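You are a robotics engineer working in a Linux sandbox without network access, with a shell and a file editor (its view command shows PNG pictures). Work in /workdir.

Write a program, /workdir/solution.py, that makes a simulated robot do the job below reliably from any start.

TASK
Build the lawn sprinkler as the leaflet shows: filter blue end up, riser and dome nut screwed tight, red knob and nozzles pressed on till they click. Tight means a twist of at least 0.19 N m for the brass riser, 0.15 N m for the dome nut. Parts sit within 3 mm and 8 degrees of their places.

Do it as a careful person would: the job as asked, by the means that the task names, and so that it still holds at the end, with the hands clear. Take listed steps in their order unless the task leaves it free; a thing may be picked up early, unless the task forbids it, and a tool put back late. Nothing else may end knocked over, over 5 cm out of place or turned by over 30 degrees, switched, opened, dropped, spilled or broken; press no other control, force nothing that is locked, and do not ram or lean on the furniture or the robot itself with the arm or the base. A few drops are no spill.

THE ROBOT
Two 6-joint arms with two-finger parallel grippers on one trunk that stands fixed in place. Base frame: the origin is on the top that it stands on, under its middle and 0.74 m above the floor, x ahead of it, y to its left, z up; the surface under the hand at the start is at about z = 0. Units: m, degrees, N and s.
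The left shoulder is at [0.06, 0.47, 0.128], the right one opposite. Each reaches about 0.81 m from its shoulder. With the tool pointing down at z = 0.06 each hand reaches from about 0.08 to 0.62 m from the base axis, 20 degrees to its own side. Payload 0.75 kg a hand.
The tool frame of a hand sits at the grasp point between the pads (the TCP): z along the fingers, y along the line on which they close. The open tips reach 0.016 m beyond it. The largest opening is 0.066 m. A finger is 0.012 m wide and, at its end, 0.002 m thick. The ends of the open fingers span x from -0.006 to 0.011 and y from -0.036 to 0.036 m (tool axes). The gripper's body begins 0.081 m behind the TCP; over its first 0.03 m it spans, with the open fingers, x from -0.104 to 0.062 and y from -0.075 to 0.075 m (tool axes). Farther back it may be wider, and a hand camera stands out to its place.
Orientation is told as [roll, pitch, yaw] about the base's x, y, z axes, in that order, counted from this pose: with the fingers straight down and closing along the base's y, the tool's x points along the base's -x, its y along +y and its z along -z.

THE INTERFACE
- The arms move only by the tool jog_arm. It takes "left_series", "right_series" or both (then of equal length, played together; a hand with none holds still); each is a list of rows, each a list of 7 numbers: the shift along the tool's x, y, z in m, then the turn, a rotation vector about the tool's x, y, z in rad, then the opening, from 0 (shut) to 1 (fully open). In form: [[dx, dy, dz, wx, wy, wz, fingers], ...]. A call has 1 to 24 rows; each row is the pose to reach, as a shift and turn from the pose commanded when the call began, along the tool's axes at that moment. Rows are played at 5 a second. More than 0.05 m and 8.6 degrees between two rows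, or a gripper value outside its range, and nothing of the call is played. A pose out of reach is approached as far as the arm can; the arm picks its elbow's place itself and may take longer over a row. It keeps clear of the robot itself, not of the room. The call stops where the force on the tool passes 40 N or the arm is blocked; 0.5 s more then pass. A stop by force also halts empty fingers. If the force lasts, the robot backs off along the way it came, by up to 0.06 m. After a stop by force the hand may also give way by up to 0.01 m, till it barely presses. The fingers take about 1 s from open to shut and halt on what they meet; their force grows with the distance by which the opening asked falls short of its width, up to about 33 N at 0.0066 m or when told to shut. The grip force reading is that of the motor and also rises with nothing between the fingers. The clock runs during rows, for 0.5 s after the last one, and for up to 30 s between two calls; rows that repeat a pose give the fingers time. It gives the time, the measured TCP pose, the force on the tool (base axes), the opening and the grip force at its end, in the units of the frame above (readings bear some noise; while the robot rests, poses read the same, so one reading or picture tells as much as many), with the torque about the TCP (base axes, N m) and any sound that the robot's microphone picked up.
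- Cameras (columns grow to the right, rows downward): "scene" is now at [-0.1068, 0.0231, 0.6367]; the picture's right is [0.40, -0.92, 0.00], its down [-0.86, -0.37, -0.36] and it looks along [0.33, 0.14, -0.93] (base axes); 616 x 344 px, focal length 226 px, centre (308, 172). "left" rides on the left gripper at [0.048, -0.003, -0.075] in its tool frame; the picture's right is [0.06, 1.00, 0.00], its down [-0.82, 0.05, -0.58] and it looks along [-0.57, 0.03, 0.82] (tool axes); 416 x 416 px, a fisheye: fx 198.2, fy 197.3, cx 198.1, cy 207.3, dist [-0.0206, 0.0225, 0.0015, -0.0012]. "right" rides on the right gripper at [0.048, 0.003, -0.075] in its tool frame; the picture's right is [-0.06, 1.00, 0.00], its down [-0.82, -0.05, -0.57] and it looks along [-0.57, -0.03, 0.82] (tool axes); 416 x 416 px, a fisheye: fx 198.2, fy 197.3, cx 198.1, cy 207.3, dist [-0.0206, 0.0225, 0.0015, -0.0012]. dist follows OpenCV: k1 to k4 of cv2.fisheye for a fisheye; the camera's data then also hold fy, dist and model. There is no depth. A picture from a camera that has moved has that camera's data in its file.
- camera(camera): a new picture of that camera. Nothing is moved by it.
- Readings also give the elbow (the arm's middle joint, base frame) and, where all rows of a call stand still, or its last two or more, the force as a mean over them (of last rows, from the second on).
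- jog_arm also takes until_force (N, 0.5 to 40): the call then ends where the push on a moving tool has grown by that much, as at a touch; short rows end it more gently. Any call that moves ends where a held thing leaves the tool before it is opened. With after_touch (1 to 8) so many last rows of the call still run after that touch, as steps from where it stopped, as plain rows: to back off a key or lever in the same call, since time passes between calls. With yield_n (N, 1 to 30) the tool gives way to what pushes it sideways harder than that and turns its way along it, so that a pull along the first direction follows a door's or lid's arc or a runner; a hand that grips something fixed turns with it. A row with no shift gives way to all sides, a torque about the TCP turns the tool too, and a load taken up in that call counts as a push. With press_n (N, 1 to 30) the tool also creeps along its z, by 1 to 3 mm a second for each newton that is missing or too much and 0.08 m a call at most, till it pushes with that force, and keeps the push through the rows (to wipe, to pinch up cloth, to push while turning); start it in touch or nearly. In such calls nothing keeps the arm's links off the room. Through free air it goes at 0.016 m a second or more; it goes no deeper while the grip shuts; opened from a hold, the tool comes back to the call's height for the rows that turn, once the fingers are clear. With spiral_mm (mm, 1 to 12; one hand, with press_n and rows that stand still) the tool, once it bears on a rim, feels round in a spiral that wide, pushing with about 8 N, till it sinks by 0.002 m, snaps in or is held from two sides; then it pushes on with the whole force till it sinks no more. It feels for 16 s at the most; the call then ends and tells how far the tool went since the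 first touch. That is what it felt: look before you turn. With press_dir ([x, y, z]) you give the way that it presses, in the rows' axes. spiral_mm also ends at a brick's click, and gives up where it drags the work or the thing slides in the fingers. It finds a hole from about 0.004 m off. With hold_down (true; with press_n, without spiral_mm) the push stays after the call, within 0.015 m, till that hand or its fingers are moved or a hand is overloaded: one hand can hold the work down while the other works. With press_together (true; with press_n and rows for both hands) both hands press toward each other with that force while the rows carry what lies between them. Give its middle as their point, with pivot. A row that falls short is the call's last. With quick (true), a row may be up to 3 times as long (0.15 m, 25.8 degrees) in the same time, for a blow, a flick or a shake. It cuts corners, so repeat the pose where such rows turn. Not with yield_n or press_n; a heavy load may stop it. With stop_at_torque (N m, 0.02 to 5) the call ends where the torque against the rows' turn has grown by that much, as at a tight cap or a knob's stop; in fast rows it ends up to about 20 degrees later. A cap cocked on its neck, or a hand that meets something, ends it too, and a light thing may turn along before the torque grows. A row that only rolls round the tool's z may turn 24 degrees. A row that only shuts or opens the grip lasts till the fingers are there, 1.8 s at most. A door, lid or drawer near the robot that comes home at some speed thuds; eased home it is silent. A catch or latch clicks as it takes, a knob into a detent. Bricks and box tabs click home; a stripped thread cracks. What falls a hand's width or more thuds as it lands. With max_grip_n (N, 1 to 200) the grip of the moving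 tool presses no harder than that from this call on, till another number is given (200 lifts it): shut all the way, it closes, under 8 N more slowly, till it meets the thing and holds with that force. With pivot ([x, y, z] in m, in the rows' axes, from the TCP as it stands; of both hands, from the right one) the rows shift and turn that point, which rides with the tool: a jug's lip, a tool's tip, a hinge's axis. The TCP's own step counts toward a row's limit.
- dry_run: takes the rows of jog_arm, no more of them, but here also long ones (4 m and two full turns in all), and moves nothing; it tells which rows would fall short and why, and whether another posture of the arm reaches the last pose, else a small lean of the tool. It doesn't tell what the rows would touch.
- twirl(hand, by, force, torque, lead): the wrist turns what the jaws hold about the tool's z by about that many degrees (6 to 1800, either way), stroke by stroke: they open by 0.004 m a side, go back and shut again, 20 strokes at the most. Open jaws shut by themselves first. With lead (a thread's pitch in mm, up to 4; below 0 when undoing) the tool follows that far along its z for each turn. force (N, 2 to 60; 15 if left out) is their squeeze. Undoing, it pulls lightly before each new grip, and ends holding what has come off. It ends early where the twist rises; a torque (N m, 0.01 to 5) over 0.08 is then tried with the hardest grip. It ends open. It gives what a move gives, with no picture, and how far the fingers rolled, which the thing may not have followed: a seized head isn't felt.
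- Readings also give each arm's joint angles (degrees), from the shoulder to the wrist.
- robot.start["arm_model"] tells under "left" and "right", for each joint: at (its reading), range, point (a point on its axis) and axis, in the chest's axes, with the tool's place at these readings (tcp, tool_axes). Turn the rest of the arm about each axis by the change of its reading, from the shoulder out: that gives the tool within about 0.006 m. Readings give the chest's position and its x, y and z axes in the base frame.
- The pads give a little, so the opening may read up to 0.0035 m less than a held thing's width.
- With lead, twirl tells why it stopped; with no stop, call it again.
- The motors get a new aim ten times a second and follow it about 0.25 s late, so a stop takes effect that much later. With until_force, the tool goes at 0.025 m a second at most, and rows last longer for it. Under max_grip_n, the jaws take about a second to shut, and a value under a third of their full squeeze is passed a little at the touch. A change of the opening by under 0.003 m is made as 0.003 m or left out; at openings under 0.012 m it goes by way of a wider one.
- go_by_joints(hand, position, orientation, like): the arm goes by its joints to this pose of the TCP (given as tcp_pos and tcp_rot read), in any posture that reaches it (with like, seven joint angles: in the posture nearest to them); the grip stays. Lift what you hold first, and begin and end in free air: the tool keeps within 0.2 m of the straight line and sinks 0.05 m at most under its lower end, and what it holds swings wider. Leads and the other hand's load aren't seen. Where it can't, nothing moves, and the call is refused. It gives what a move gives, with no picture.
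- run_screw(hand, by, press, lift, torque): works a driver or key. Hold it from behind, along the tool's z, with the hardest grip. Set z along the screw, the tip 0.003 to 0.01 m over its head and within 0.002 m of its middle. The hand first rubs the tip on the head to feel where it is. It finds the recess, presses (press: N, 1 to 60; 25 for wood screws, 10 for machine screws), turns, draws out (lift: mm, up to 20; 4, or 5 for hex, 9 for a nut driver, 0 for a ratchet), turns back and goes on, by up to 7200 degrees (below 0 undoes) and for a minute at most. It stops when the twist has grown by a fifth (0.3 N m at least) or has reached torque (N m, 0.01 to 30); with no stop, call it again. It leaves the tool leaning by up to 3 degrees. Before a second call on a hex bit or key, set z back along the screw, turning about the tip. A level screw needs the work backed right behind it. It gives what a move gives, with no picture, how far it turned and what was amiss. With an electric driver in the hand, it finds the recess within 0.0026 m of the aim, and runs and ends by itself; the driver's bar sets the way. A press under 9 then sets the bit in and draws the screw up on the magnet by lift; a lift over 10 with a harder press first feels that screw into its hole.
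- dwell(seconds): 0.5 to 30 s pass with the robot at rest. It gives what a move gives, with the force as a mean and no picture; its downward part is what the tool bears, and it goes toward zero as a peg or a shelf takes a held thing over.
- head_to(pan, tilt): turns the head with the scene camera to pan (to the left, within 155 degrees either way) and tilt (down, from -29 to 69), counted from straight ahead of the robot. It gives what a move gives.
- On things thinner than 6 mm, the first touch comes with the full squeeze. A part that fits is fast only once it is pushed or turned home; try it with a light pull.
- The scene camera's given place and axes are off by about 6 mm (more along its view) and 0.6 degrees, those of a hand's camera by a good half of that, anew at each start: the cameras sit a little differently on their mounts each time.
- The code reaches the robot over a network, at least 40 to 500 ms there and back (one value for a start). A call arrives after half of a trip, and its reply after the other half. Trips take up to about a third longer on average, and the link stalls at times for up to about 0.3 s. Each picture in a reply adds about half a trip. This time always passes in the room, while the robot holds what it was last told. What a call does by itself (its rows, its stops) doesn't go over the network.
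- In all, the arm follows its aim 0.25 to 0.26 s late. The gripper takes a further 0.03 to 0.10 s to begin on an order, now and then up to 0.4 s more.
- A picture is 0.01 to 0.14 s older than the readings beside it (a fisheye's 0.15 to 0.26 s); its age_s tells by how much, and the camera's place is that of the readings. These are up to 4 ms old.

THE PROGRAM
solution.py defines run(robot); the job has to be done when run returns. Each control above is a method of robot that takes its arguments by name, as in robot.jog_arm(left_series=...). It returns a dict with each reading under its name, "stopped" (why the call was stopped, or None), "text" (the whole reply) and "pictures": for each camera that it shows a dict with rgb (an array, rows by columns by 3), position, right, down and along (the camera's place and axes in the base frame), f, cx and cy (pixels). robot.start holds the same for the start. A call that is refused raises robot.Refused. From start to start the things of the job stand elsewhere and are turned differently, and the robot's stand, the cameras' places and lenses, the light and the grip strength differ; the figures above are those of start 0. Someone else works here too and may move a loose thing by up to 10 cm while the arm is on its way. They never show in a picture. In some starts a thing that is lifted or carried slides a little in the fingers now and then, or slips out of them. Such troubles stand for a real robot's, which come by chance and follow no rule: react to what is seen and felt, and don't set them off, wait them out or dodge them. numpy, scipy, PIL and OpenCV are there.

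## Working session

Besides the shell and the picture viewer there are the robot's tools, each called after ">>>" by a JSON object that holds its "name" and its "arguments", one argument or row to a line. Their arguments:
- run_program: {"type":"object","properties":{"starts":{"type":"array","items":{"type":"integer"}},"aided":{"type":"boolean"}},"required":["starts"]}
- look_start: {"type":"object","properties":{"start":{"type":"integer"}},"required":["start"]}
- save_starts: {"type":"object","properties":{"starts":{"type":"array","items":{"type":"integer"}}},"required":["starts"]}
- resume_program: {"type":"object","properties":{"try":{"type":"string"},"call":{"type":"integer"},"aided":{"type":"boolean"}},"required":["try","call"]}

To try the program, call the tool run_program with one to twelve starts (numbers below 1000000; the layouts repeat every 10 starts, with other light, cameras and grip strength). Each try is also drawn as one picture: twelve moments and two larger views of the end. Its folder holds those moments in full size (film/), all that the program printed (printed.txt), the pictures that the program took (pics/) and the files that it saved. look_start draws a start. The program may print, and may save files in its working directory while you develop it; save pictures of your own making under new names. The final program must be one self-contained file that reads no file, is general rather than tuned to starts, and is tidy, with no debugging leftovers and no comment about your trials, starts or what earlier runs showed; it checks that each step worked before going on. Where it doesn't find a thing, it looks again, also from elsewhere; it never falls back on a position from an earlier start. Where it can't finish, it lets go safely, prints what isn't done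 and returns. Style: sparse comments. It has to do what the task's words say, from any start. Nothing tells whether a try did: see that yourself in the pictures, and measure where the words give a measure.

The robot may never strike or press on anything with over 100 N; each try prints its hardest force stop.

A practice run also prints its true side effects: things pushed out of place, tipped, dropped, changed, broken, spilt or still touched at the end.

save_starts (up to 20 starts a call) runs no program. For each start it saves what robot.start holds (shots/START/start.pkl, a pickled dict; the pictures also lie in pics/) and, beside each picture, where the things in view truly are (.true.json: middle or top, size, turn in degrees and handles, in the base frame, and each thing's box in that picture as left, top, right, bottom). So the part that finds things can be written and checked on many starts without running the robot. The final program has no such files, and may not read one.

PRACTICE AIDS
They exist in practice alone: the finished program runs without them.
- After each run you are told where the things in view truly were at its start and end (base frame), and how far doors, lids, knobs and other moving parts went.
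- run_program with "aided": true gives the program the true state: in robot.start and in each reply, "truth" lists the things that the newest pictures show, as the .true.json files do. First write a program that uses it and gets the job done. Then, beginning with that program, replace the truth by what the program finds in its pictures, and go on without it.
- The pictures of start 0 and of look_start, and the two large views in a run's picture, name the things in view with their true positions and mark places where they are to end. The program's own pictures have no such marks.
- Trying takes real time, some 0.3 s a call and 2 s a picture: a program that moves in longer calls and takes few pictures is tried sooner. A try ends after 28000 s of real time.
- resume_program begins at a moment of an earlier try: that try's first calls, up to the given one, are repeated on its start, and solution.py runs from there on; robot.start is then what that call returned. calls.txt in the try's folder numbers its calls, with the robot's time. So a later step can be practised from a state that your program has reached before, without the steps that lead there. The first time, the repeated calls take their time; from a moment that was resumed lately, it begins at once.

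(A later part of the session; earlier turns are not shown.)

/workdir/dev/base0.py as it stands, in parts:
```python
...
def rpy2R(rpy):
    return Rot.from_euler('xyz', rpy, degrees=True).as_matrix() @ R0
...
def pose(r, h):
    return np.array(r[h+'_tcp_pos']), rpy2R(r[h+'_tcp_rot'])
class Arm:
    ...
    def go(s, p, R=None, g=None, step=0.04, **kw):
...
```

>>> {"name": "run_program", "arguments": {
  "starts": [16]
}}

```text
start 16: the program ran to its end; ended at 14 s after 14 calls; force stops 0; side effects: none; picture: runs/003_start16/film.png
truly, at the start (base frame, m): sprinkler foot middle [0.191, 0.141, 0.023], turned -138.0 degrees; water filter middle [0.287, 0.236, 0.018], turned 124.0 degrees; nylon bush middle [0.398, 0.469, 0.018], turned -112.0 degrees; nylon bush middle [0.38, 0.423, 0.018], turned -112.0 degrees; sprinkler rotor middle [0.028, -0.174, 0.016], turned 146.0 degrees; brass riser middle [0.141, 0.334, 0.013], turned -4.0 degrees; spray nozzle middle [0.037, 0.165, 0.008], turned -126.0 degrees; spray nozzle middle [-0.019, 0.211, 0.008], turned 99.0 degrees; spray nozzle middle [0.093, -0.022, 0.008], turned -139.0 degrees; dome nut middle [0.191, 0.42, 0.012], turned -55.0 degrees; flow knob middle [0.442, 0.353, 0.008], turned 166.0 degrees; parts board middle [0.379, 0.421, 0.01], turned -112.0 degrees; leaflet middle [0.525, 0.07, 0.133], turned -151.0 degrees
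truly, at the end (base frame, m): sprinkler foot middle [0.191, 0.141, 0.023], turned -138.0 degrees; water filter middle [0.287, 0.236, 0.018], turned 124.0 degrees; nylon bush middle [0.398, 0.469, 0.018], turned -112.0 degrees; nylon bush middle [0.38, 0.423, 0.018], turned -112.0 degrees; sprinkler rotor middle [0.028, -0.174, 0.016], turned 146.0 degrees; brass riser middle [0.141, 0.334, 0.013], turned -4.0 degrees; spray nozzle middle [0.037, 0.165, 0.008], turned -126.0 degrees; spray nozzle middle [-0.019, 0.211, 0.008], turned 99.0 degrees; spray nozzle middle [0.093, -0.022, 0.008], turned -139.0 degrees; dome nut middle [0.191, 0.42, 0.012], turned -55.0 degrees; flow knob middle [0.442, 0.353, 0.008], turned 166.0 degrees; leaflet middle [0.525, 0.07, 0.133], turned -151.0 degrees; parts board middle [0.379, 0.421, 0.01], turned -112.0 degrees
_s: 10.0
left_tcp_pos: [0.3684, 0.1427, 0.1087]
left_tcp_rot: [0.0, -23.8, -61.2]
left_wrist_force: [2.0, -3.3, -1.0]
left_moment: [0.01, 0.03, 0.02]
left_finger_gap: 0.066
left_grasp_force: 0.0
left_joint angles: [43.6, 7.9, 0.0, 106.9, 10.2, 43.0, -23.7]
left_elbow: [0.1321, 0.4009, 0.4172]
right_tcp_pos: [0.3945, -0.4697, 0.2023]
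right_tcp_rot: [0.0, 1.1, 0.3]
right_wrist_force: [-1.1, -0.4, -0.8]
right_moment: [0.0, -0.05, 0.01]
right_finger_gap: 0.066
right_grasp_force: 0.0
right_joint angles: [0.1, -3.7, 0.0, 99.2, 0.0, 85.6, -0.3]
right_elbow: [0.1, -0.4699, 0.431]
left joints allow a turn about the tool's z of: [150.0, -200.0]
chest position: [0.0001, 0.0, 0.1281]
chest axes: [[1.0, 0.0, 0.0], [0.0, 1.0, 0.0], [0.0, 0.0, 1.0]]
head pan, tilt: [7.8, 65.2] []
dict_keys(['stopped', 'text', 'taken', 'pictures'])
time_s: 11.8
left_tcp_pos: [0.4539, 0.1956, 0.1125]
left_tcp_rot: [-0.1, -24.2, -60.7]
left_wrist_force: [-3.4, 1.3, -0.7]
left_moment: [0.05, -0.08, 0.03]
left_finger_gap: 0.066
left_grasp_force: 0.1
left_joint angles: [29.8, 13.7, 0.0, 97.9, 16.4, 48.6, -39.8]
left_elbow: [0.1721, 0.406, 0.4051]
right_tcp_pos: [0.3945, -0.4697, 0.2023]
right_tcp_rot: [0.0, 1.1, 0.3]
right_wrist_force: [-0.8, 0.5, -1.4]
right_moment: [-0.01, -0.05, 0.0]
right_finger_gap: 0.066
right_grasp_force: 0.0
right_joint angles: [0.1, -3.7, 0.0, 99.2, 0.0, 85.6, -0.3]
right_elbow: [0.1, -0.4699, 0.431]
left joints allow a turn about the tool's z of: [130.0, -210.0]
chest position: [0.0001, 0.0, 0.1281]
chest axes: [[1.0, 0.0, 0.0], [0.0, 1.0, 0.0], [0.0, 0.0, 1.0]]
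head pan, tilt: [7.8, 65.2] []
dict_keys(['stopped', 'text', 'taken', 'pictures'])
time_s: 13.7
left_tcp_pos: [0.5406, 0.2427, 0.1125]
left_tcp_rot: [-0.4, -24.3, -60.6]
left_wrist_force: [-4.7, 1.6, -0.4]
left_moment: [0.02, 0.03, 0.05]
left_finger_gap: 0.066
left_grasp_force: 0.0
left_joint angles: [19.4, 24.7, 0.0, 81.0, 19.1, 57.4, -49.3]
left_elbow: [0.229, 0.411, 0.3762]
right_tcp_pos: [0.3946, -0.4697, 0.2023]
right_tcp_rot: [0.0, 1.1, 0.3]
right_wrist_force: [-1.5, 0.9, -0.6]
right_moment: [-0.06, -0.03, -0.01]
right_finger_gap: 0.066
right_grasp_force: 0.1
right_joint angles: [0.1, -3.7, 0.0, 99.2, 0.0, 85.6, -0.3]
right_elbow: [0.1, -0.4699, 0.431]
left joints allow a turn about the tool's z of: [120.0, -220.0]
chest position: [0.0001, 0.0, 0.1281]
chest axes: [[1.0, 0.0, 0.0], [0.0, 1.0, 0.0], [0.0, 0.0, 1.0]]
head pan, tilt: [7.8, 65.2] []
dict_keys(['stopped', 'text', 'taken', 'pictures'])
taken
```

```bash
cd /workdir; ls -R runs/003_start16 | head -60; cat runs/003_start16/calls.txt | cut -c1-200; python3 -c "
import cv2,numpy as np,glob
fs=sorted(glob.glob('runs/003_start16/pics/*left.png'))
print(fs)
ims=[cv2.resize(cv2.imread(f)[::-1,::-1],None,fx=1.2,fy=1.2,interpolation=cv2.INTER_CUBIC) for f in fs]
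while len(ims)%4: ims.append(ims[0]*0)
cv2.imwrite('/tmp/a.png',np.vstack([np.hstack(ims[i:i+4]) for i in range(0,len(ims),4)]))
"
```

```text
runs/003_start16:
calls.txt
film
film.png
pics
printed.txt
solution.py

runs/003_start16/film:
00_0s.png
01_0s.png
02_6s.png
03_6s.png
04_6s.png
05_6s.png
06_12s.png
07_12s.png
08_12s.png
09_12s.png
10_14s.png
11_14s.png

runs/003_start16/pics:
000_left.json
000_left.png
000_right.json
000_right.png
000_scene.json
000_scene.png
002_left.json
002_left.png
004_left.json
004_left.png
007_left.json
007_left.png
009_left.json
009_left.png
011_left.json
011_left.png
014_left.json
014_left.png
016_left.json
016_left.png
1 2.5 s jog_arm
2 2.8 s camera
3 4.5 s jog_arm
4 4.8 s camera
5 6.3 s jog_arm
6 6.6 s camera
7 8.2 s jog_arm
8 8.4 s camera
9 10.0 s jog_arm
10 10.3 s camera
11 11.8 s jog_arm
12 12.1 s camera
13 13.7 s jog_arm
14 14.0 s camera
['runs/003_start16/pics/000_left.png', 'runs/003_start16/pics/002_left.png', 'runs/003_start16/pics/004_left.png', 'runs/003_start16/pics/007_left.png', 'runs/003_start16/pics/009_left.png', 'runs/003_start16/pics/011_left.png', 'runs/003_start16/pics/014_left.png', 'runs/003_start16/pics/016_left.png']
```

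View /tmp/a.png

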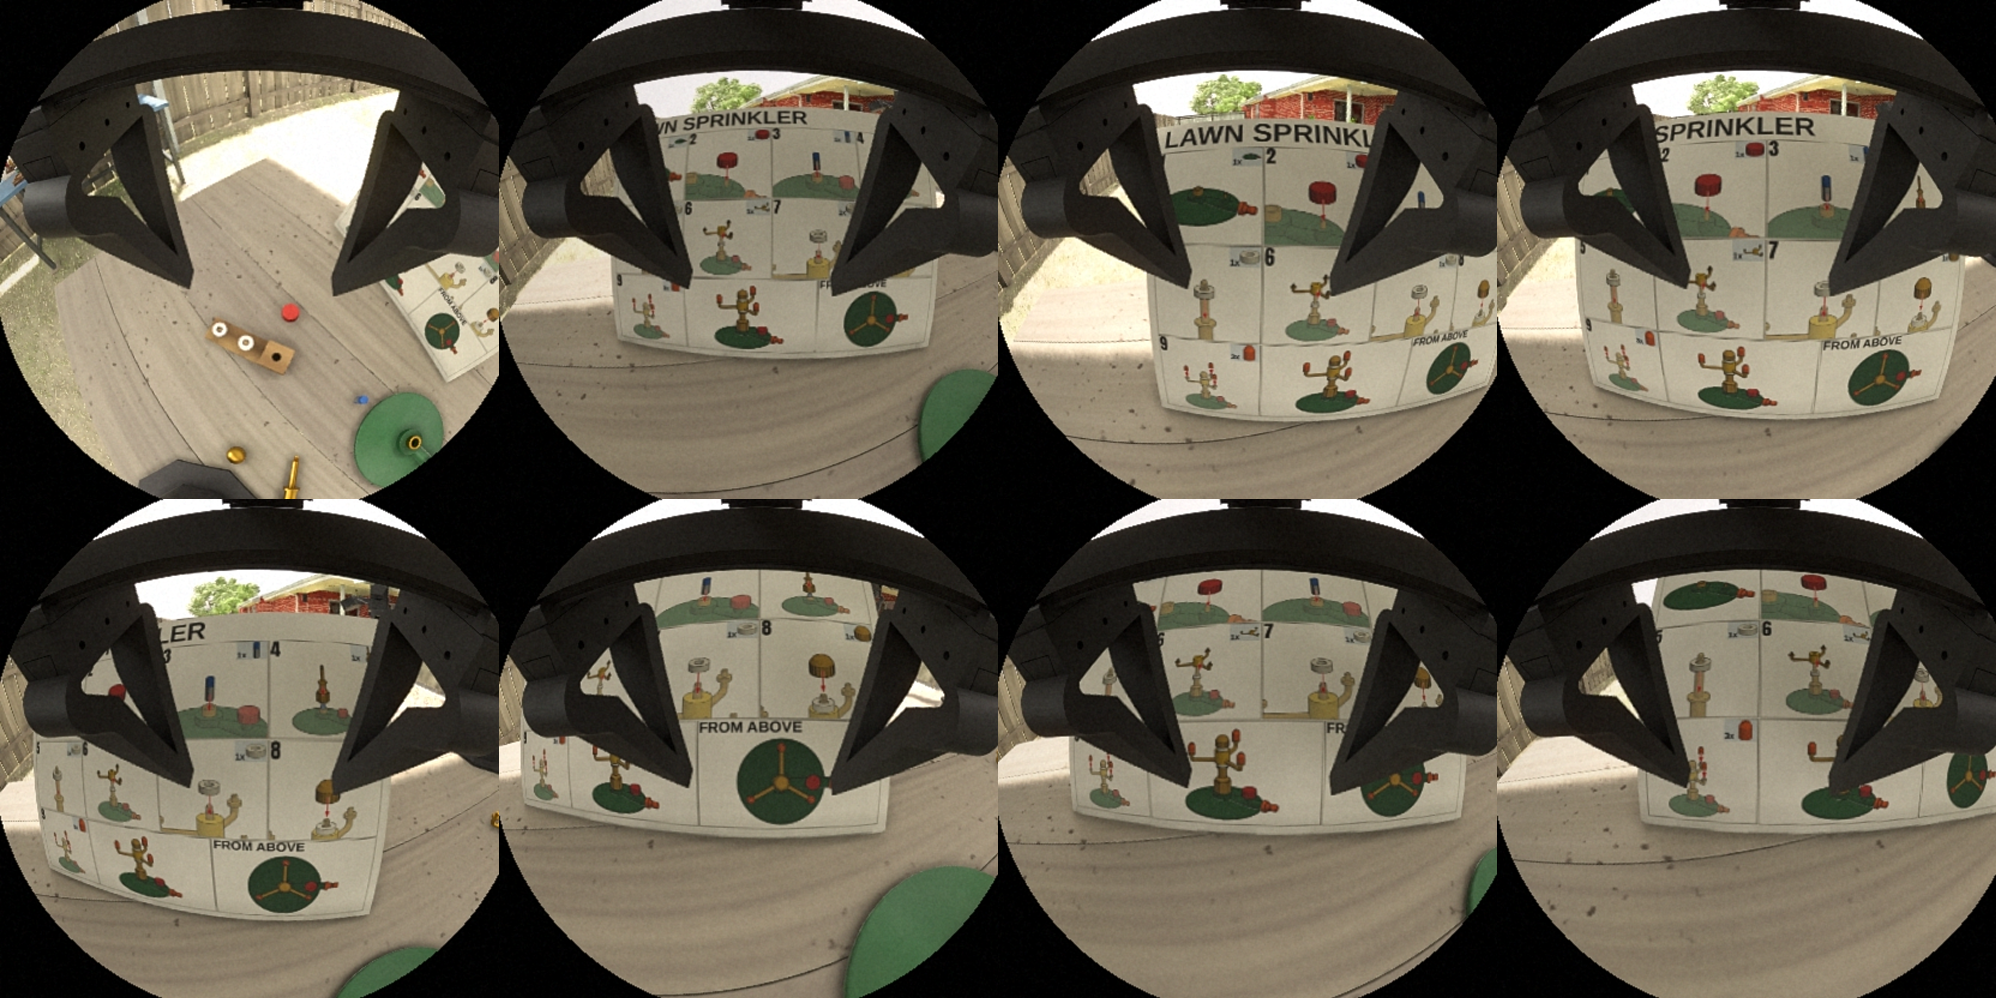

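View /workdir/runs/003_start16/film.png

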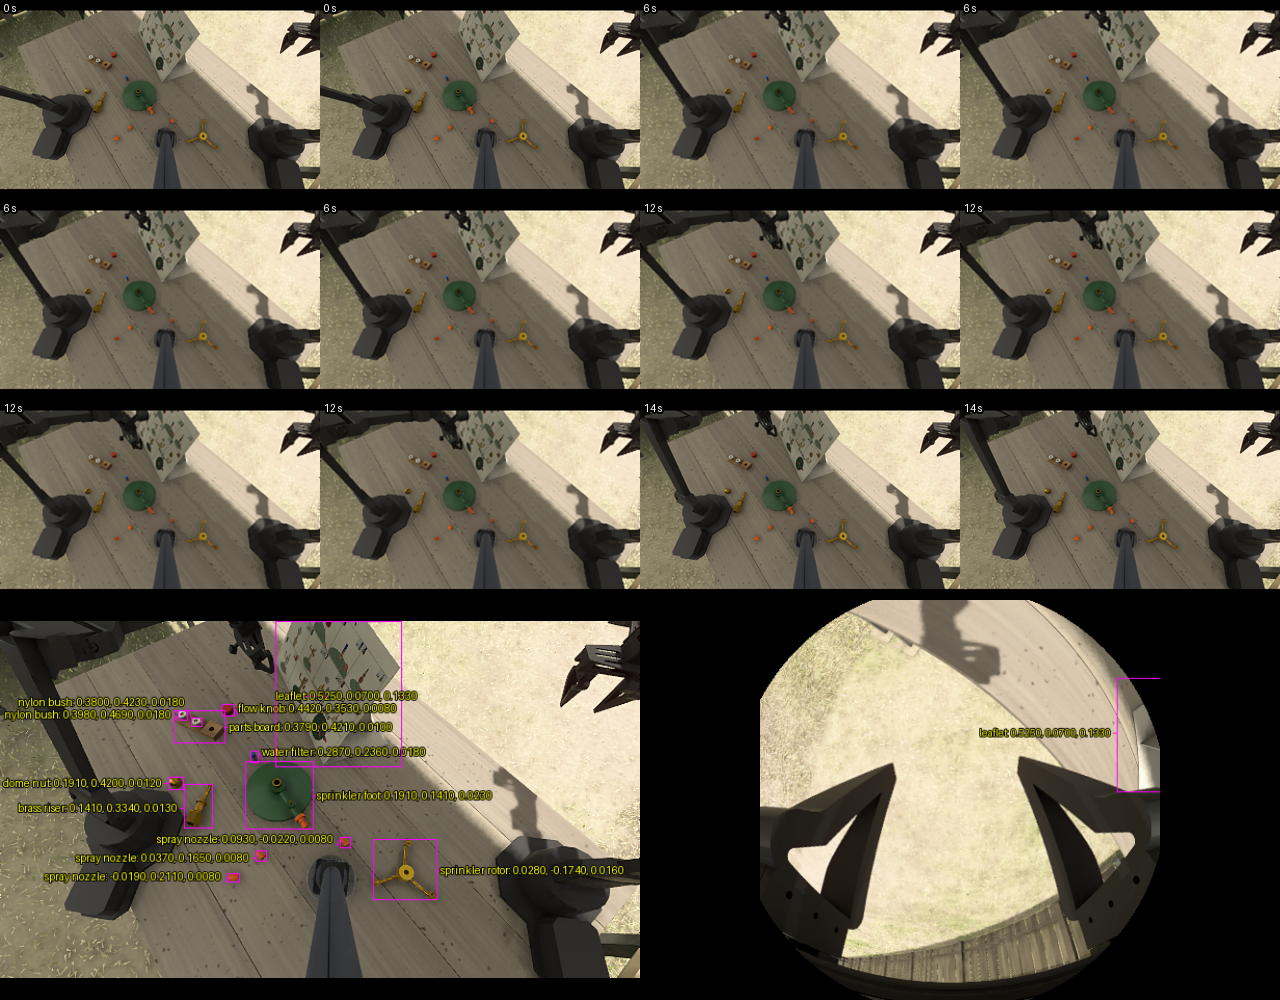

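```bash
cd /workdir; cat > dev/e2.py <<'EOF'
def run(robot):
    L = Arm(robot, 'left')
    yaw = np.radians(-151); c = np.array([0.525, 0.07, 0.133])
    ex = np.array([np.cos(yaw), np.sin(yaw), 0]); n = np.array([np.sin(yaw), -np.cos(yaw), 0])
    az = np.degrees(np.arctan2(-n[1], -n[0]))
    R = rpy2R([0, -45, az])
    L.go(c + n * 0.17 + [0, 0, 0.1], R)
    for dx, dz, d in [(-0.15, 0.09, 0.03), (-0.05, 0.09, 0.03), (0.05, 0.09, 0.03), (0.15, 0.09, 0.03), (0.15, 0.0, 0.07), (0.05, 0.0, 0.07), (-0.05, 0.0, 0.07), (-0.15, 0.0, 0.07), (-0.15, -0.07, 0.11), (-0.02, -0.07, 0.11)]:
        r = L.go(c + ex * dx + n * d + [0, 0, dz], R)
        r = robot.camera(camera='left')
    L.go(c + n * 0.2 + [0, 0, 0.05], R)
    for p, z, az in [((0.287, 0.236), 0.05, -45), ((0.442, 0.353), 0.035, -20), ((0.398, 0.469), 0.04, 0), ((0.36, 0.38), 0.04, 0), ((0.191, 0.42), 0.05, -90), ((0.141, 0.334), 0.055, -90), ((0.191, 0.141), 0.07, -70), ((0.155, 0.109), 0.06, -70), ((0.037, 0.165), 0.035, -90)]:
        R = rpy2R([0, 0, az])
        L.go([p[0], p[1], 0.1], R)
        L.go([p[0], p[1], z], R)
        r = robot.camera(camera='left')
        L.go([p[0], p[1], 0.1], R)
    A = Arm(robot, 'right')
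    R = rpy2R([0, 0, 90])
    A.go([0.2, -0.2, 0.2], R)
    A.go([0.028, -0.174, 0.1], R); robot.camera(camera='right')
    A.go([0.028, -0.174, 0.06], R); robot.camera(camera='right')
    A.go([0.028, -0.22, 0.06], R); robot.camera(camera='right')
EOF
cat dev/base0.py dev/e2.py > solution.py
```

```text
(no output)
```

>>> {"name": "run_program", "arguments": {
  "starts": [16]
}}

```text
start 16: the program ran to its end; ended at 72 s after 65 calls; force stops 0; side effects: none; picture: runs/004_start16/film.png
truly, at the start (base frame, m): sprinkler foot middle [0.191, 0.141, 0.023], turned -138.0 degrees; water filter middle [0.287, 0.236, 0.018], turned 124.0 degrees; nylon bush middle [0.398, 0.469, 0.018], turned -112.0 degrees; nylon bush middle [0.38, 0.423, 0.018], turned -112.0 degrees; sprinkler rotor middle [0.028, -0.174, 0.016], turned 146.0 degrees; brass riser middle [0.141, 0.334, 0.013], turned -4.0 degrees; spray nozzle middle [0.037, 0.165, 0.008], turned -126.0 degrees; spray nozzle middle [-0.019, 0.211, 0.008], turned 99.0 degrees; spray nozzle middle [0.093, -0.022, 0.008], turned -139.0 degrees; dome nut middle [0.191, 0.42, 0.012], turned -55.0 degrees; flow knob middle [0.442, 0.353, 0.008], turned 166.0 degrees; parts board middle [0.379, 0.421, 0.01], turned -112.0 degrees; leaflet middle [0.525, 0.07, 0.133], turned -151.0 degrees
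truly, at the end (base frame, m): sprinkler foot middle [0.191, 0.141, 0.023], turned -138.0 degrees; water filter middle [0.287, 0.236, 0.018], turned 124.0 degrees; sprinkler rotor middle [0.028, -0.174, 0.016], turned 146.0 degrees; brass riser middle [0.141, 0.334, 0.013], turned -4.0 degrees; spray nozzle middle [0.037, 0.165, 0.008], turned -126.0 degrees; spray nozzle middle [-0.019, 0.211, 0.008], turned 99.0 degrees; spray nozzle middle [0.093, -0.022, 0.008], turned -139.0 degrees; dome nut middle [0.191, 0.42, 0.012], turned -55.0 degrees; flow knob middle [0.442, 0.353, 0.008], turned 166.0 degrees; leaflet middle [0.525, 0.07, 0.133], turned -151.0 degrees; parts board middle [0.379, 0.421, 0.01], turned -112.0 degrees
```

```bash
cd /workdir; python3 -c "
import cv2,numpy as np,glob
fs=sorted(glob.glob('runs/004_start16/pics/*left.png'))[1:]
print(fs)
ims=[cv2.resize(cv2.imread(f)[::-1,::-1][60:330,90:350],None,fx=1.5,fy=1.5,interpolation=cv2.INTER_CUBIC) for f in fs[:10]]
cv2.imwrite('/tmp/a.png',np.vstack([np.hstack(ims[i:i+5]) for i in range(0,len(ims),5)]))
fs=fs[10:]+sorted(glob.glob('runs/004_start16/pics/*right.png'))[1:]
ims=[cv2.resize(cv2.imread(f)[::-1,::-1][150:390,100:340],None,fx=2,fy=2,interpolation=cv2.INTER_CUBIC) for f in fs]
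cv2.imwrite('/tmp/b.png',np.vstack([np.hstack(ims[i:i+4]) for i in range(0,len(ims),4)]))
"
```

```text
['runs/004_start16/pics/003_left.png', 'runs/004_start16/pics/006_left.png', 'runs/004_start16/pics/008_left.png', 'runs/004_start16/pics/010_left.png', 'runs/004_start16/pics/013_left.png', 'runs/004_start16/pics/015_left.png', 'runs/004_start16/pics/017_left.png', 'runs/004_start16/pics/020_left.png', 'runs/004_start16/pics/022_left.png', 'runs/004_start16/pics/024_left.png', 'runs/004_start16/pics/029_left.png', 'runs/004_start16/pics/034_left.png', 'runs/004_start16/pics/039_left.png', 'runs/004_start16/pics/043_left.png', 'runs/004_start16/pics/048_left.png', 'runs/004_start16/pics/053_left.png', 'runs/004_start16/pics/058_left.png', 'runs/004_start16/pics/062_left.png', 'runs/004_start16/pics/067_left.png']
```

View /tmp/a.png

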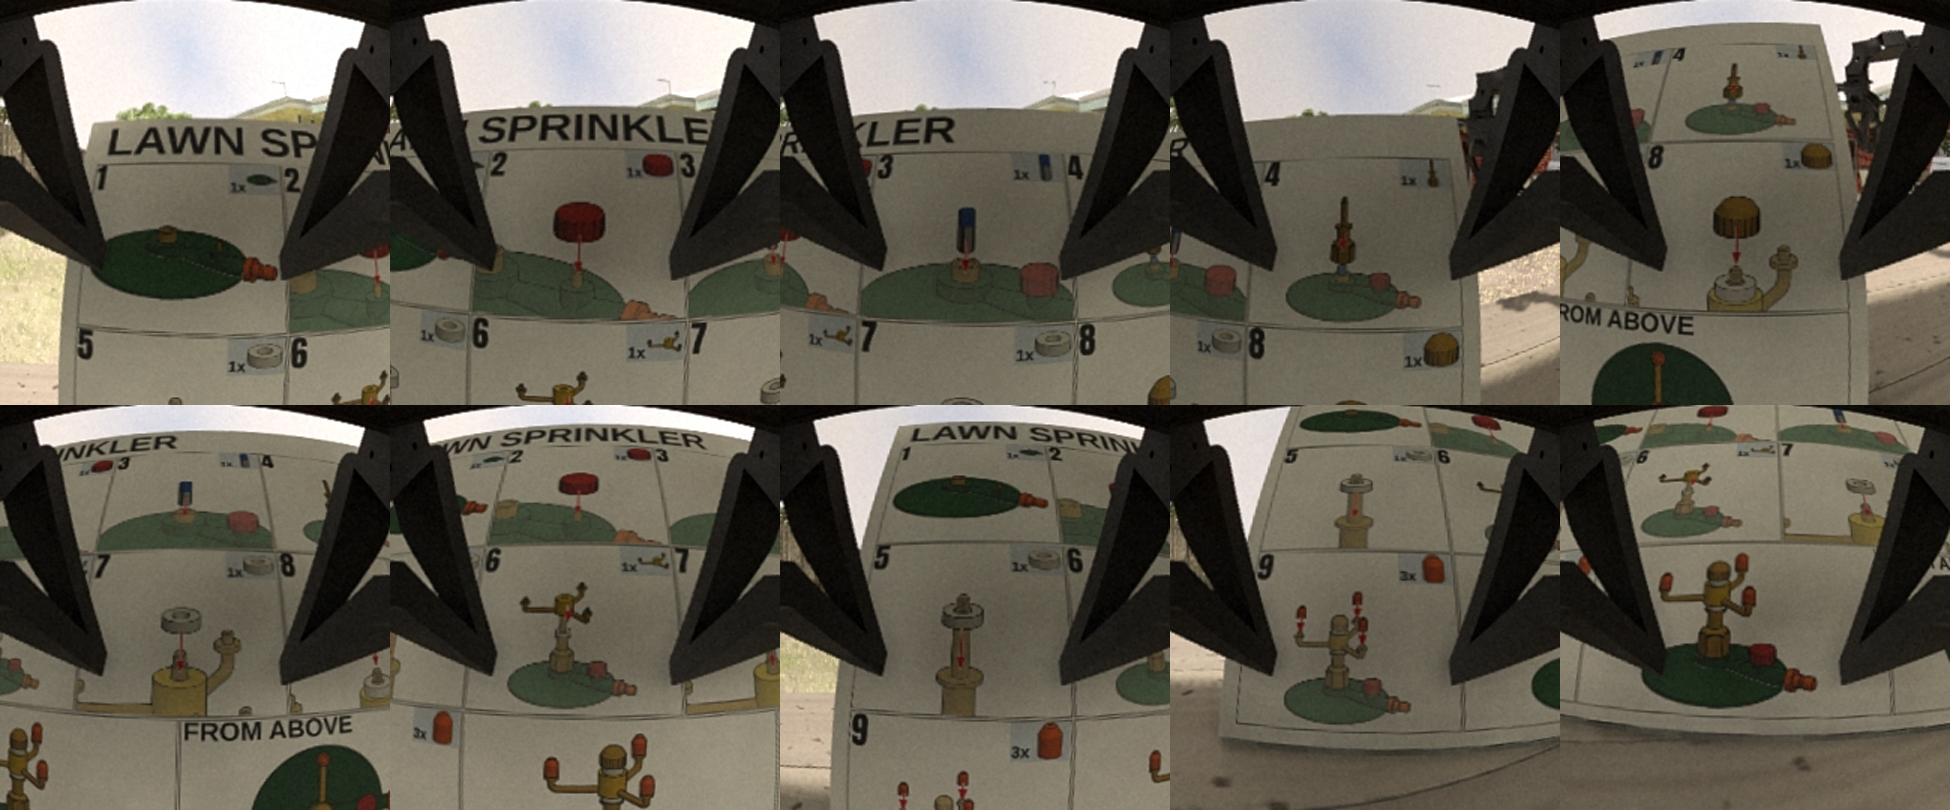

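View /tmp/b.png

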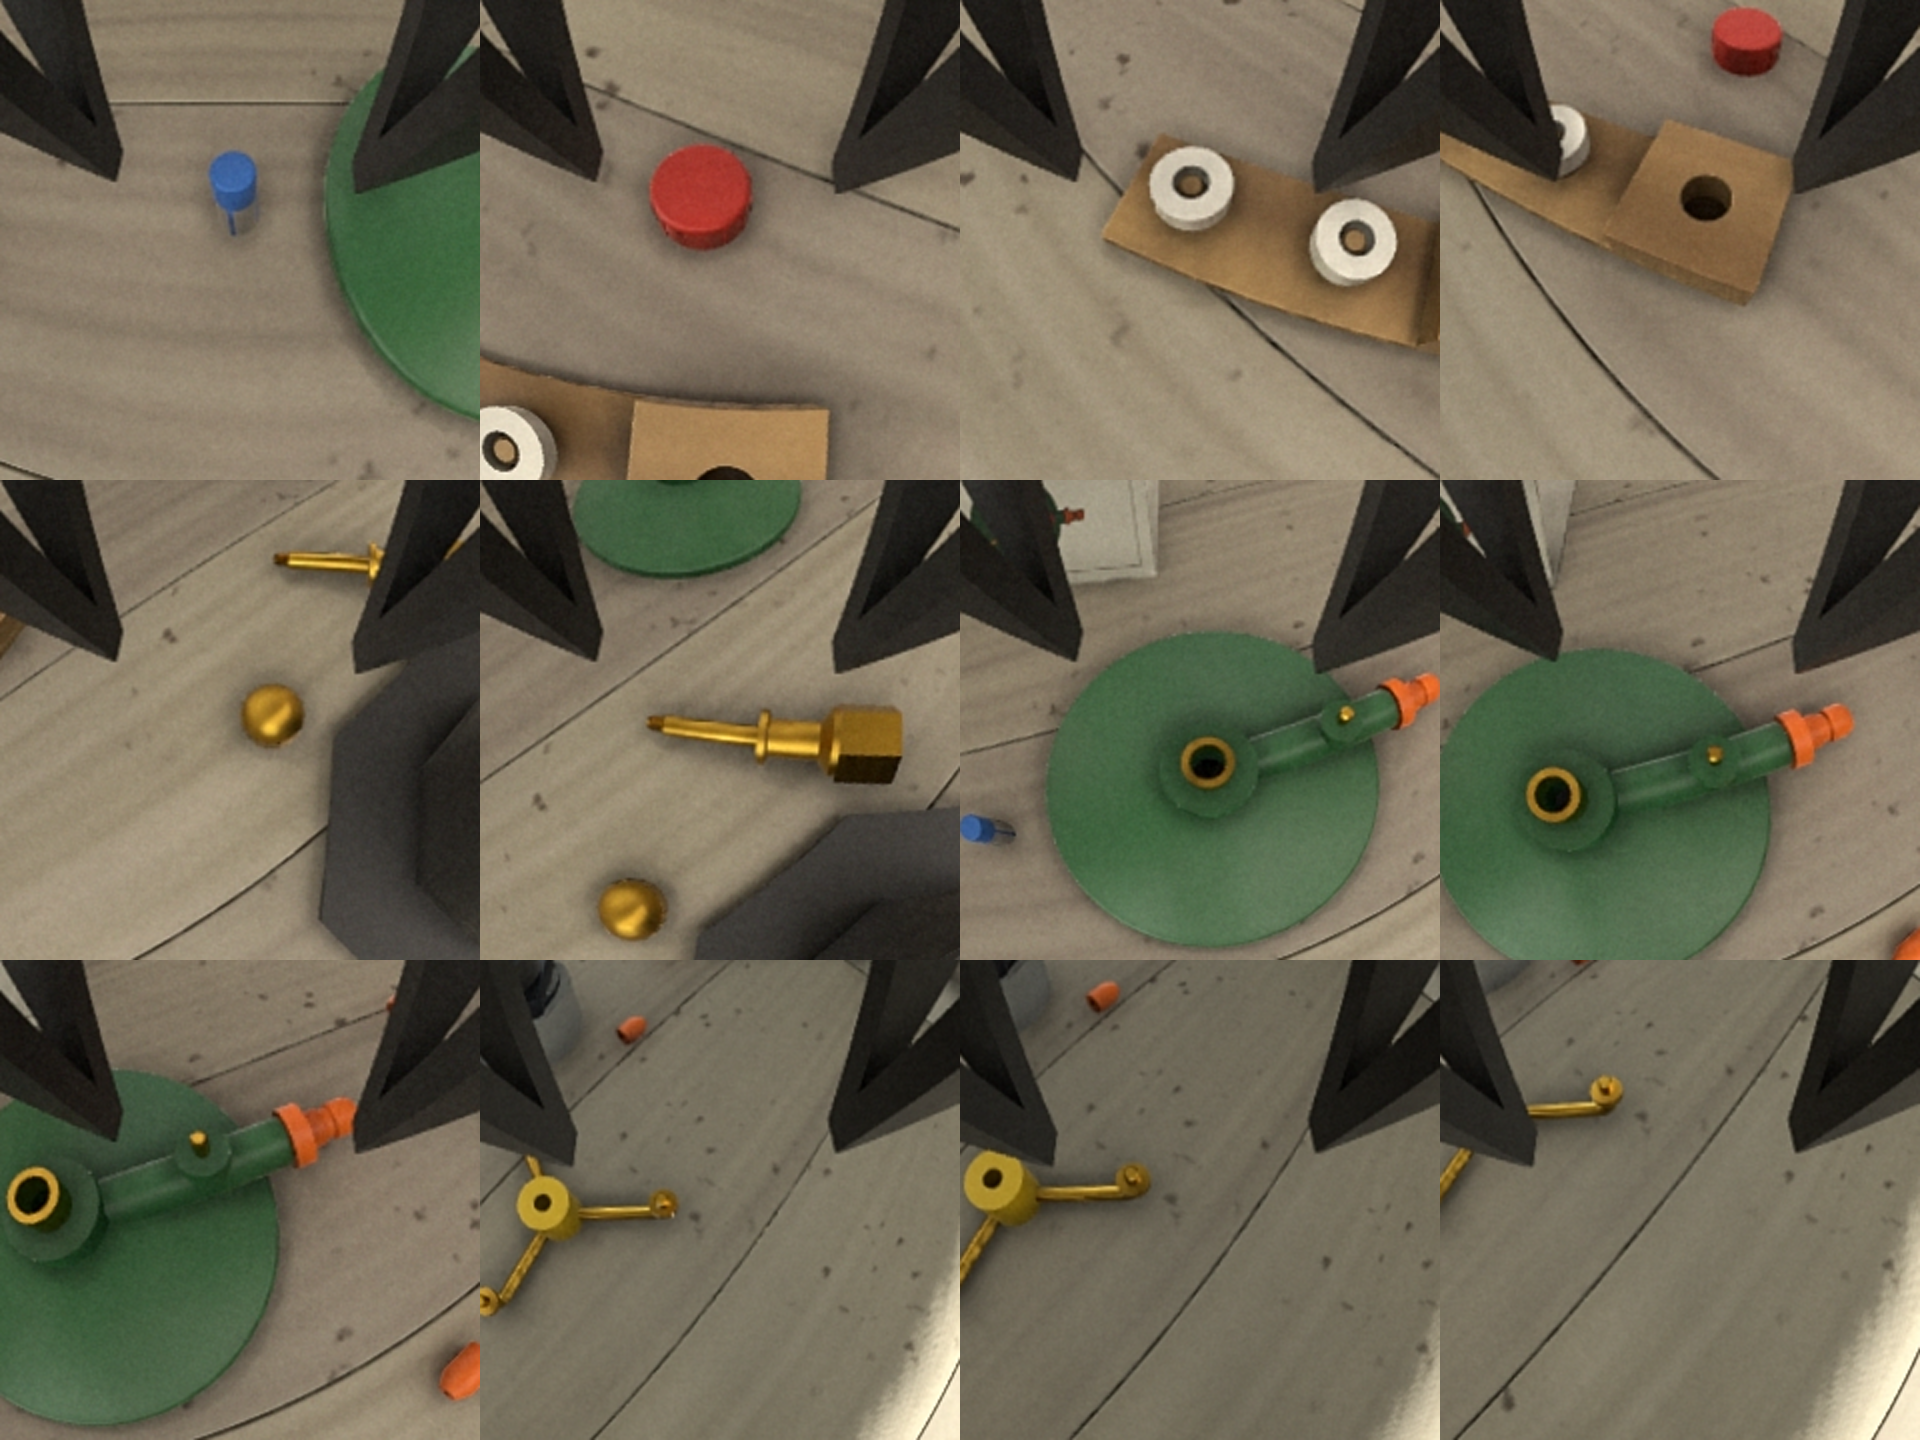

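```bash
cd /workdir; cat runs/004_start16/printed.txt; cat runs/004_start16/pics/067_left.json; echo; cat runs/004_start16/pics/0[6-9]*_right.json; cat > dev/log0.py <<'EOF'
class Log:
    def __init__(s, robot):
        s._r = robot; s.start = robot.start; s.Refused = robot.Refused; s.log = [('start', {}, robot.start)]
    def __getattr__(s, n):
        f = getattr(s._r, n)
        def g(**kw):
            r = f(**kw); s.log.append((n, kw, r)); return r
        return g
    def note(s, **kw): s.log.append(('note', kw, {}))
    def save(s): pickle.dump(s.log, open('log.pkl', 'wb'))
EOF
cat > dev/e3.py <<'EOF'
def run(robot):
    robot = Log(robot)
    try: body(robot)
    finally: robot.save()
def body(robot):
    L = Arm(robot, 'left')
    R = rpy2R([0, 0, -60])
    p0 = np.array([0.191, 0.141, 0.09])
    def show(tag):
        p, Rr = pose(L.r, 'left')
        robot.note(p=L.p.copy(), R=L.R.copy())
        print(tag, 'cmd', ((L.p - p0) * 1000).round(1), 'read', ((p - p0) * 1000).round(1), 'rot', np.degrees(Rot.from_matrix(Rr @ L.R.T).as_rotvec()).round(1), L.r['left_joint angles'], L.r['left_wrist_force'], L.r['time_s'])
    L.go(p0, R); show('arrive')
    L.r = robot.dwell(seconds=2); show('dwell')
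    L.r = robot.dwell(seconds=5); show('dwell')
    for ax in np.eye(3):
        for d in [1, 2, 3, 4, 6, 8, 10, 9, 8, 7, 6, 4, 2, 0, -2, 0]:
            L.go(p0 + ax * d / 1000, R); show('step')
        L.r = robot.dwell(seconds=2); show('dwell')
    print(robot.dry_run(left_series=[[0.3, 0, 0, 0, 0, 0, 1], [0.0, 0.5, 0, 0, 0, 0, 1]])['text'])
    for az in [-150, -60, 30]:
        for pitch in [0, -25, 25]:
            R = rpy2R([0, pitch, az])
            L.go(np.array([0.207, 0.155, 0.09]), R); show('view')
            robot.dwell(seconds=0.5)
            robot.camera(camera='left')
EOF
cat dev/base0.py dev/log0.py dev/e3.py > solution.py
```

```text
{"position": [0.1268, 0.1651, 0.1592], "right": [0.9316, 0.3634, 0.0101], "down": [0.2909, -0.7615, 0.5793], "along": [0.2181, -0.5367, -0.8151], "f": 198.2, "cx": 198.1, "cy": 207.3, "fy": 197.3, "dist": [-0.0206, 0.0225, 0.0015, -0.0012], "model": "fisheye", "age_s": 0.187}
{"position": [0.1287, -0.2346, 0.229], "right": [-0.9981, 0.06, -0.0165], "down": [0.0404, 0.8269, 0.5609], "along": [0.0473, 0.5591, -0.8278], "f": 198.2, "cx": 198.1, "cy": 207.3, "fy": 197.3, "dist": [-0.0206, 0.0225, 0.0015, -0.0012], "model": "fisheye", "age_s": 0.195}{"position": [0.1282, -0.2373, 0.1906], "right": [-0.9981, 0.059, -0.019], "down": [0.0376, 0.8188, 0.5728], "along": [0.0494, 0.5709, -0.8196], "f": 198.2, "cx": 198.1, "cy": 207.3, "fy": 197.3, "dist": [-0.0206, 0.0225, 0.0015, -0.0012], "model": "fisheye", "age_s": 0.184}{"position": [0.1272, -0.2809, 0.1851], "right": [-0.9981, 0.0589, -0.0169], "down": [0.0392, 0.8248, 0.5641], "along": [0.0471, 0.5624, -0.8255], "f": 198.2, "cx": 198.1, "cy": 207.3, "fy": 197.3, "dist": [-0.0206, 0.0225, 0.0015, -0.0012], "model": "fisheye", "age_s": 0.193}
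```

>>> {"name": "run_program", "arguments": {
  "starts": [16],
  "aided": true
}}

```text
start 16: the program ran to its end; ended at 105 s after 82 calls; force stops 0; side effects: none; picture: runs/005_start16/film.png
truly, at the start (base frame, m): sprinkler foot middle [0.191, 0.141, 0.023], turned -138.0 degrees; water filter middle [0.287, 0.236, 0.018], turned 124.0 degrees; nylon bush middle [0.398, 0.469, 0.018], turned -112.0 degrees; nylon bush middle [0.38, 0.423, 0.018], turned -112.0 degrees; sprinkler rotor middle [0.028, -0.174, 0.016], turned 146.0 degrees; brass riser middle [0.141, 0.334, 0.013], turned -4.0 degrees; spray nozzle middle [0.037, 0.165, 0.008], turned -126.0 degrees; spray nozzle middle [-0.019, 0.211, 0.008], turned 99.0 degrees; spray nozzle middle [0.093, -0.022, 0.008], turned -139.0 degrees; dome nut middle [0.191, 0.42, 0.012], turned -55.0 degrees; flow knob middle [0.442, 0.353, 0.008], turned 166.0 degrees; parts board middle [0.379, 0.421, 0.01], turned -112.0 degrees; leaflet middle [0.525, 0.07, 0.133], turned -151.0 degrees
truly, at the end (base frame, m): sprinkler foot middle [0.191, 0.141, 0.023], turned -138.0 degrees; water filter middle [0.287, 0.236, 0.018], turned 124.0 degrees; nylon bush middle [0.398, 0.469, 0.018], turned -112.0 degrees; nylon bush middle [0.38, 0.423, 0.018], turned -112.0 degrees; sprinkler rotor middle [0.028, -0.174, 0.016], turned 146.0 degrees; brass riser middle [0.141, 0.334, 0.013], turned -4.0 degrees; spray nozzle middle [0.037, 0.165, 0.008], turned -126.0 degrees; spray nozzle middle [-0.019, 0.211, 0.008], turned 99.0 degrees; spray nozzle middle [0.093, -0.022, 0.008], turned -139.0 degrees; dome nut middle [0.191, 0.42, 0.012], turned -55.0 degrees; flow knob middle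 [0.442, 0.353, 0.008], turned 166.0 degrees; parts board middle [0.379, 0.421, 0.01], turned -112.0 degrees; leaflet middle [0.525, 0.07, 0.133], turned -151.0 degrees
7, 8.5] [0.0, 1.3, -2.1] 56.8
step cmd [0. 0. 8.] read [1.  4.6 0.9] rot [1.6 0.  0.1] [68.2, 5.0, 0.0, 110.8, -0.7, 65.7, 8.5] [-0.1, -0.3, -1.6] 57.8
step cmd [0. 0. 7.] read [1.8 3.6 1.1] rot [ 1.3 -0.2  0.1] [68.2, 5.0, 0.0, 110.8, -0.7, 65.3, 8.5] [0.4, -0.9, -0.8] 58.8
step cmd [0. 0. 6.] read [1.8 3.4 1.2] rot [ 1.3 -0.2  0.1] [68.2, 5.0, 0.0, 110.8, -0.7, 65.3, 8.5] [-0.4, -0.7, 0.1] 59.8
step cmd [0. 0. 4.] read [2.2 2.1 1.2] rot [ 1.  -0.3  0.1] [68.2, 5.0, 0.0, 110.8, -0.7, 65.0, 8.5] [0.8, -0.6, 0.0] 60.8
step cmd [0. 0. 2.] read [2.7 0.9 1.4] rot [ 0.5 -0.5  0.1] [68.2, 5.0, 0.0, 110.8, -0.7, 64.5, 8.5] [0.6, -1.3, 0.9] 61.8
step cmd [0. 0. 0.] read [ 2.4  1.2 -0.1] rot [ 0.4 -0.5  0.1] [68.2, 5.0, 0.0, 111.1, -0.7, 64.1, 8.5] [0.3, -1.7, 1.2] 63.0
step cmd [ 0.  0. -2.] read [ 2.6  0.7 -0.3] rot [ 0.3 -0.5  0.1] [68.2, 5.0, 0.0, 111.1, -0.7, 63.9, 8.5] [-0.4, -0.2, 1.6] 64.0
step cmd [0. 0. 0.] read [ 2.6  0.9 -0.5] rot [ 0.3 -0.5  0.1] [68.2, 5.0, 0.0, 111.2, -0.7, 63.9, 8.5] [-0.1, -1.7, 0.7] 65.0
dwell cmd [0. 0. 0.] read [ 2.4  1.1 -0.9] rot [ 0.4 -0.5  0.1] [68.2, 5.0, 0.0, 111.2, -0.7, 63.9, 8.5] [-0.5, -1.1, 1.1] 67.8
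left hand would fall short: row 1, 2 (row 1: the arm would meet the robot's body; short by 0.118 m and 0.0 degrees; another posture of the arm reaches the last pose)
view cmd [16. 14.  0.] read [15.3 14.  -4.4] rot [ 1.1 -0.3  0.1] [65.5, 4.6, 0.0, 112.6, -0.8, 63.7, -84.1] [1.2, -2.7, -0.5] 71.3
view cmd [16. 14.  0.] read [19.5 12.9  1.8] rot [ 0.1 -1.2 -0.3] [51.3, 5.8, 0.0, 113.4, 25.9, 66.5, -110.7] [0.7, -1.2, 2.3] 74.6
view cmd [16. 14.  0.] read [18.6 18.4 -2.3] rot [-1.   2.6  0.4] [76.4, 7.4, 0.0, 111.6, -22.8, 69.7, -63.8] [-0.8, 5.0, 0.1] 78.5
view cmd [16. 14.  0.] read [16.3 13.5 -4.9] rot [-0.4  2.4 -0.7] [63.6, 4.8, 0.0, 112.5, 2.7, 63.6, 1.6] [0.7, -2.7, -0.1] 83.5
view cmd [16. 14.  0.] read [19.8 15.4 -3.1] rot [-0.6  2.5  0.2] [64.0, -8.4, 0.0, 131.7, 1.0, 32.5, 3.9] [1.0, -2.2, 0.3] 86.9
view cmd [16. 14.  0.] read [15.3 16.3 -0.8] rot [-1.1  2.1 -0.2] [63.0, 19.2, 0.0, 94.6, 3.3, 91.2, 1.6] [-1.6, 4.3, -0.3] 90.8
view cmd [16. 14.  0.] read [19.2 14.7 -4.1] rot [-0.6  2.8  0.1] [62.9, 4.7, 0.0, 112.4, 3.1, 63.7, 91.5] [2.2, -3.7, -0.4] 95.7
view cmd [16. 14.  0.] read [17.9 18.1 -2.1] rot [-1.3  2.7  0.2] [76.4, 7.2, 0.0, 111.7, -22.5, 69.4, 116.0] [-0.6, 3.8, -0.4] 99.1
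view cmd [16. 14.  0.] read [18.6 14.   1. ] rot [-1.7  1.8 -0.1] [49.5, 6.5, 0.0, 113.8, 29.4, 67.7, 65.9] [1.2, -1.2, 1.4] 103.0
```

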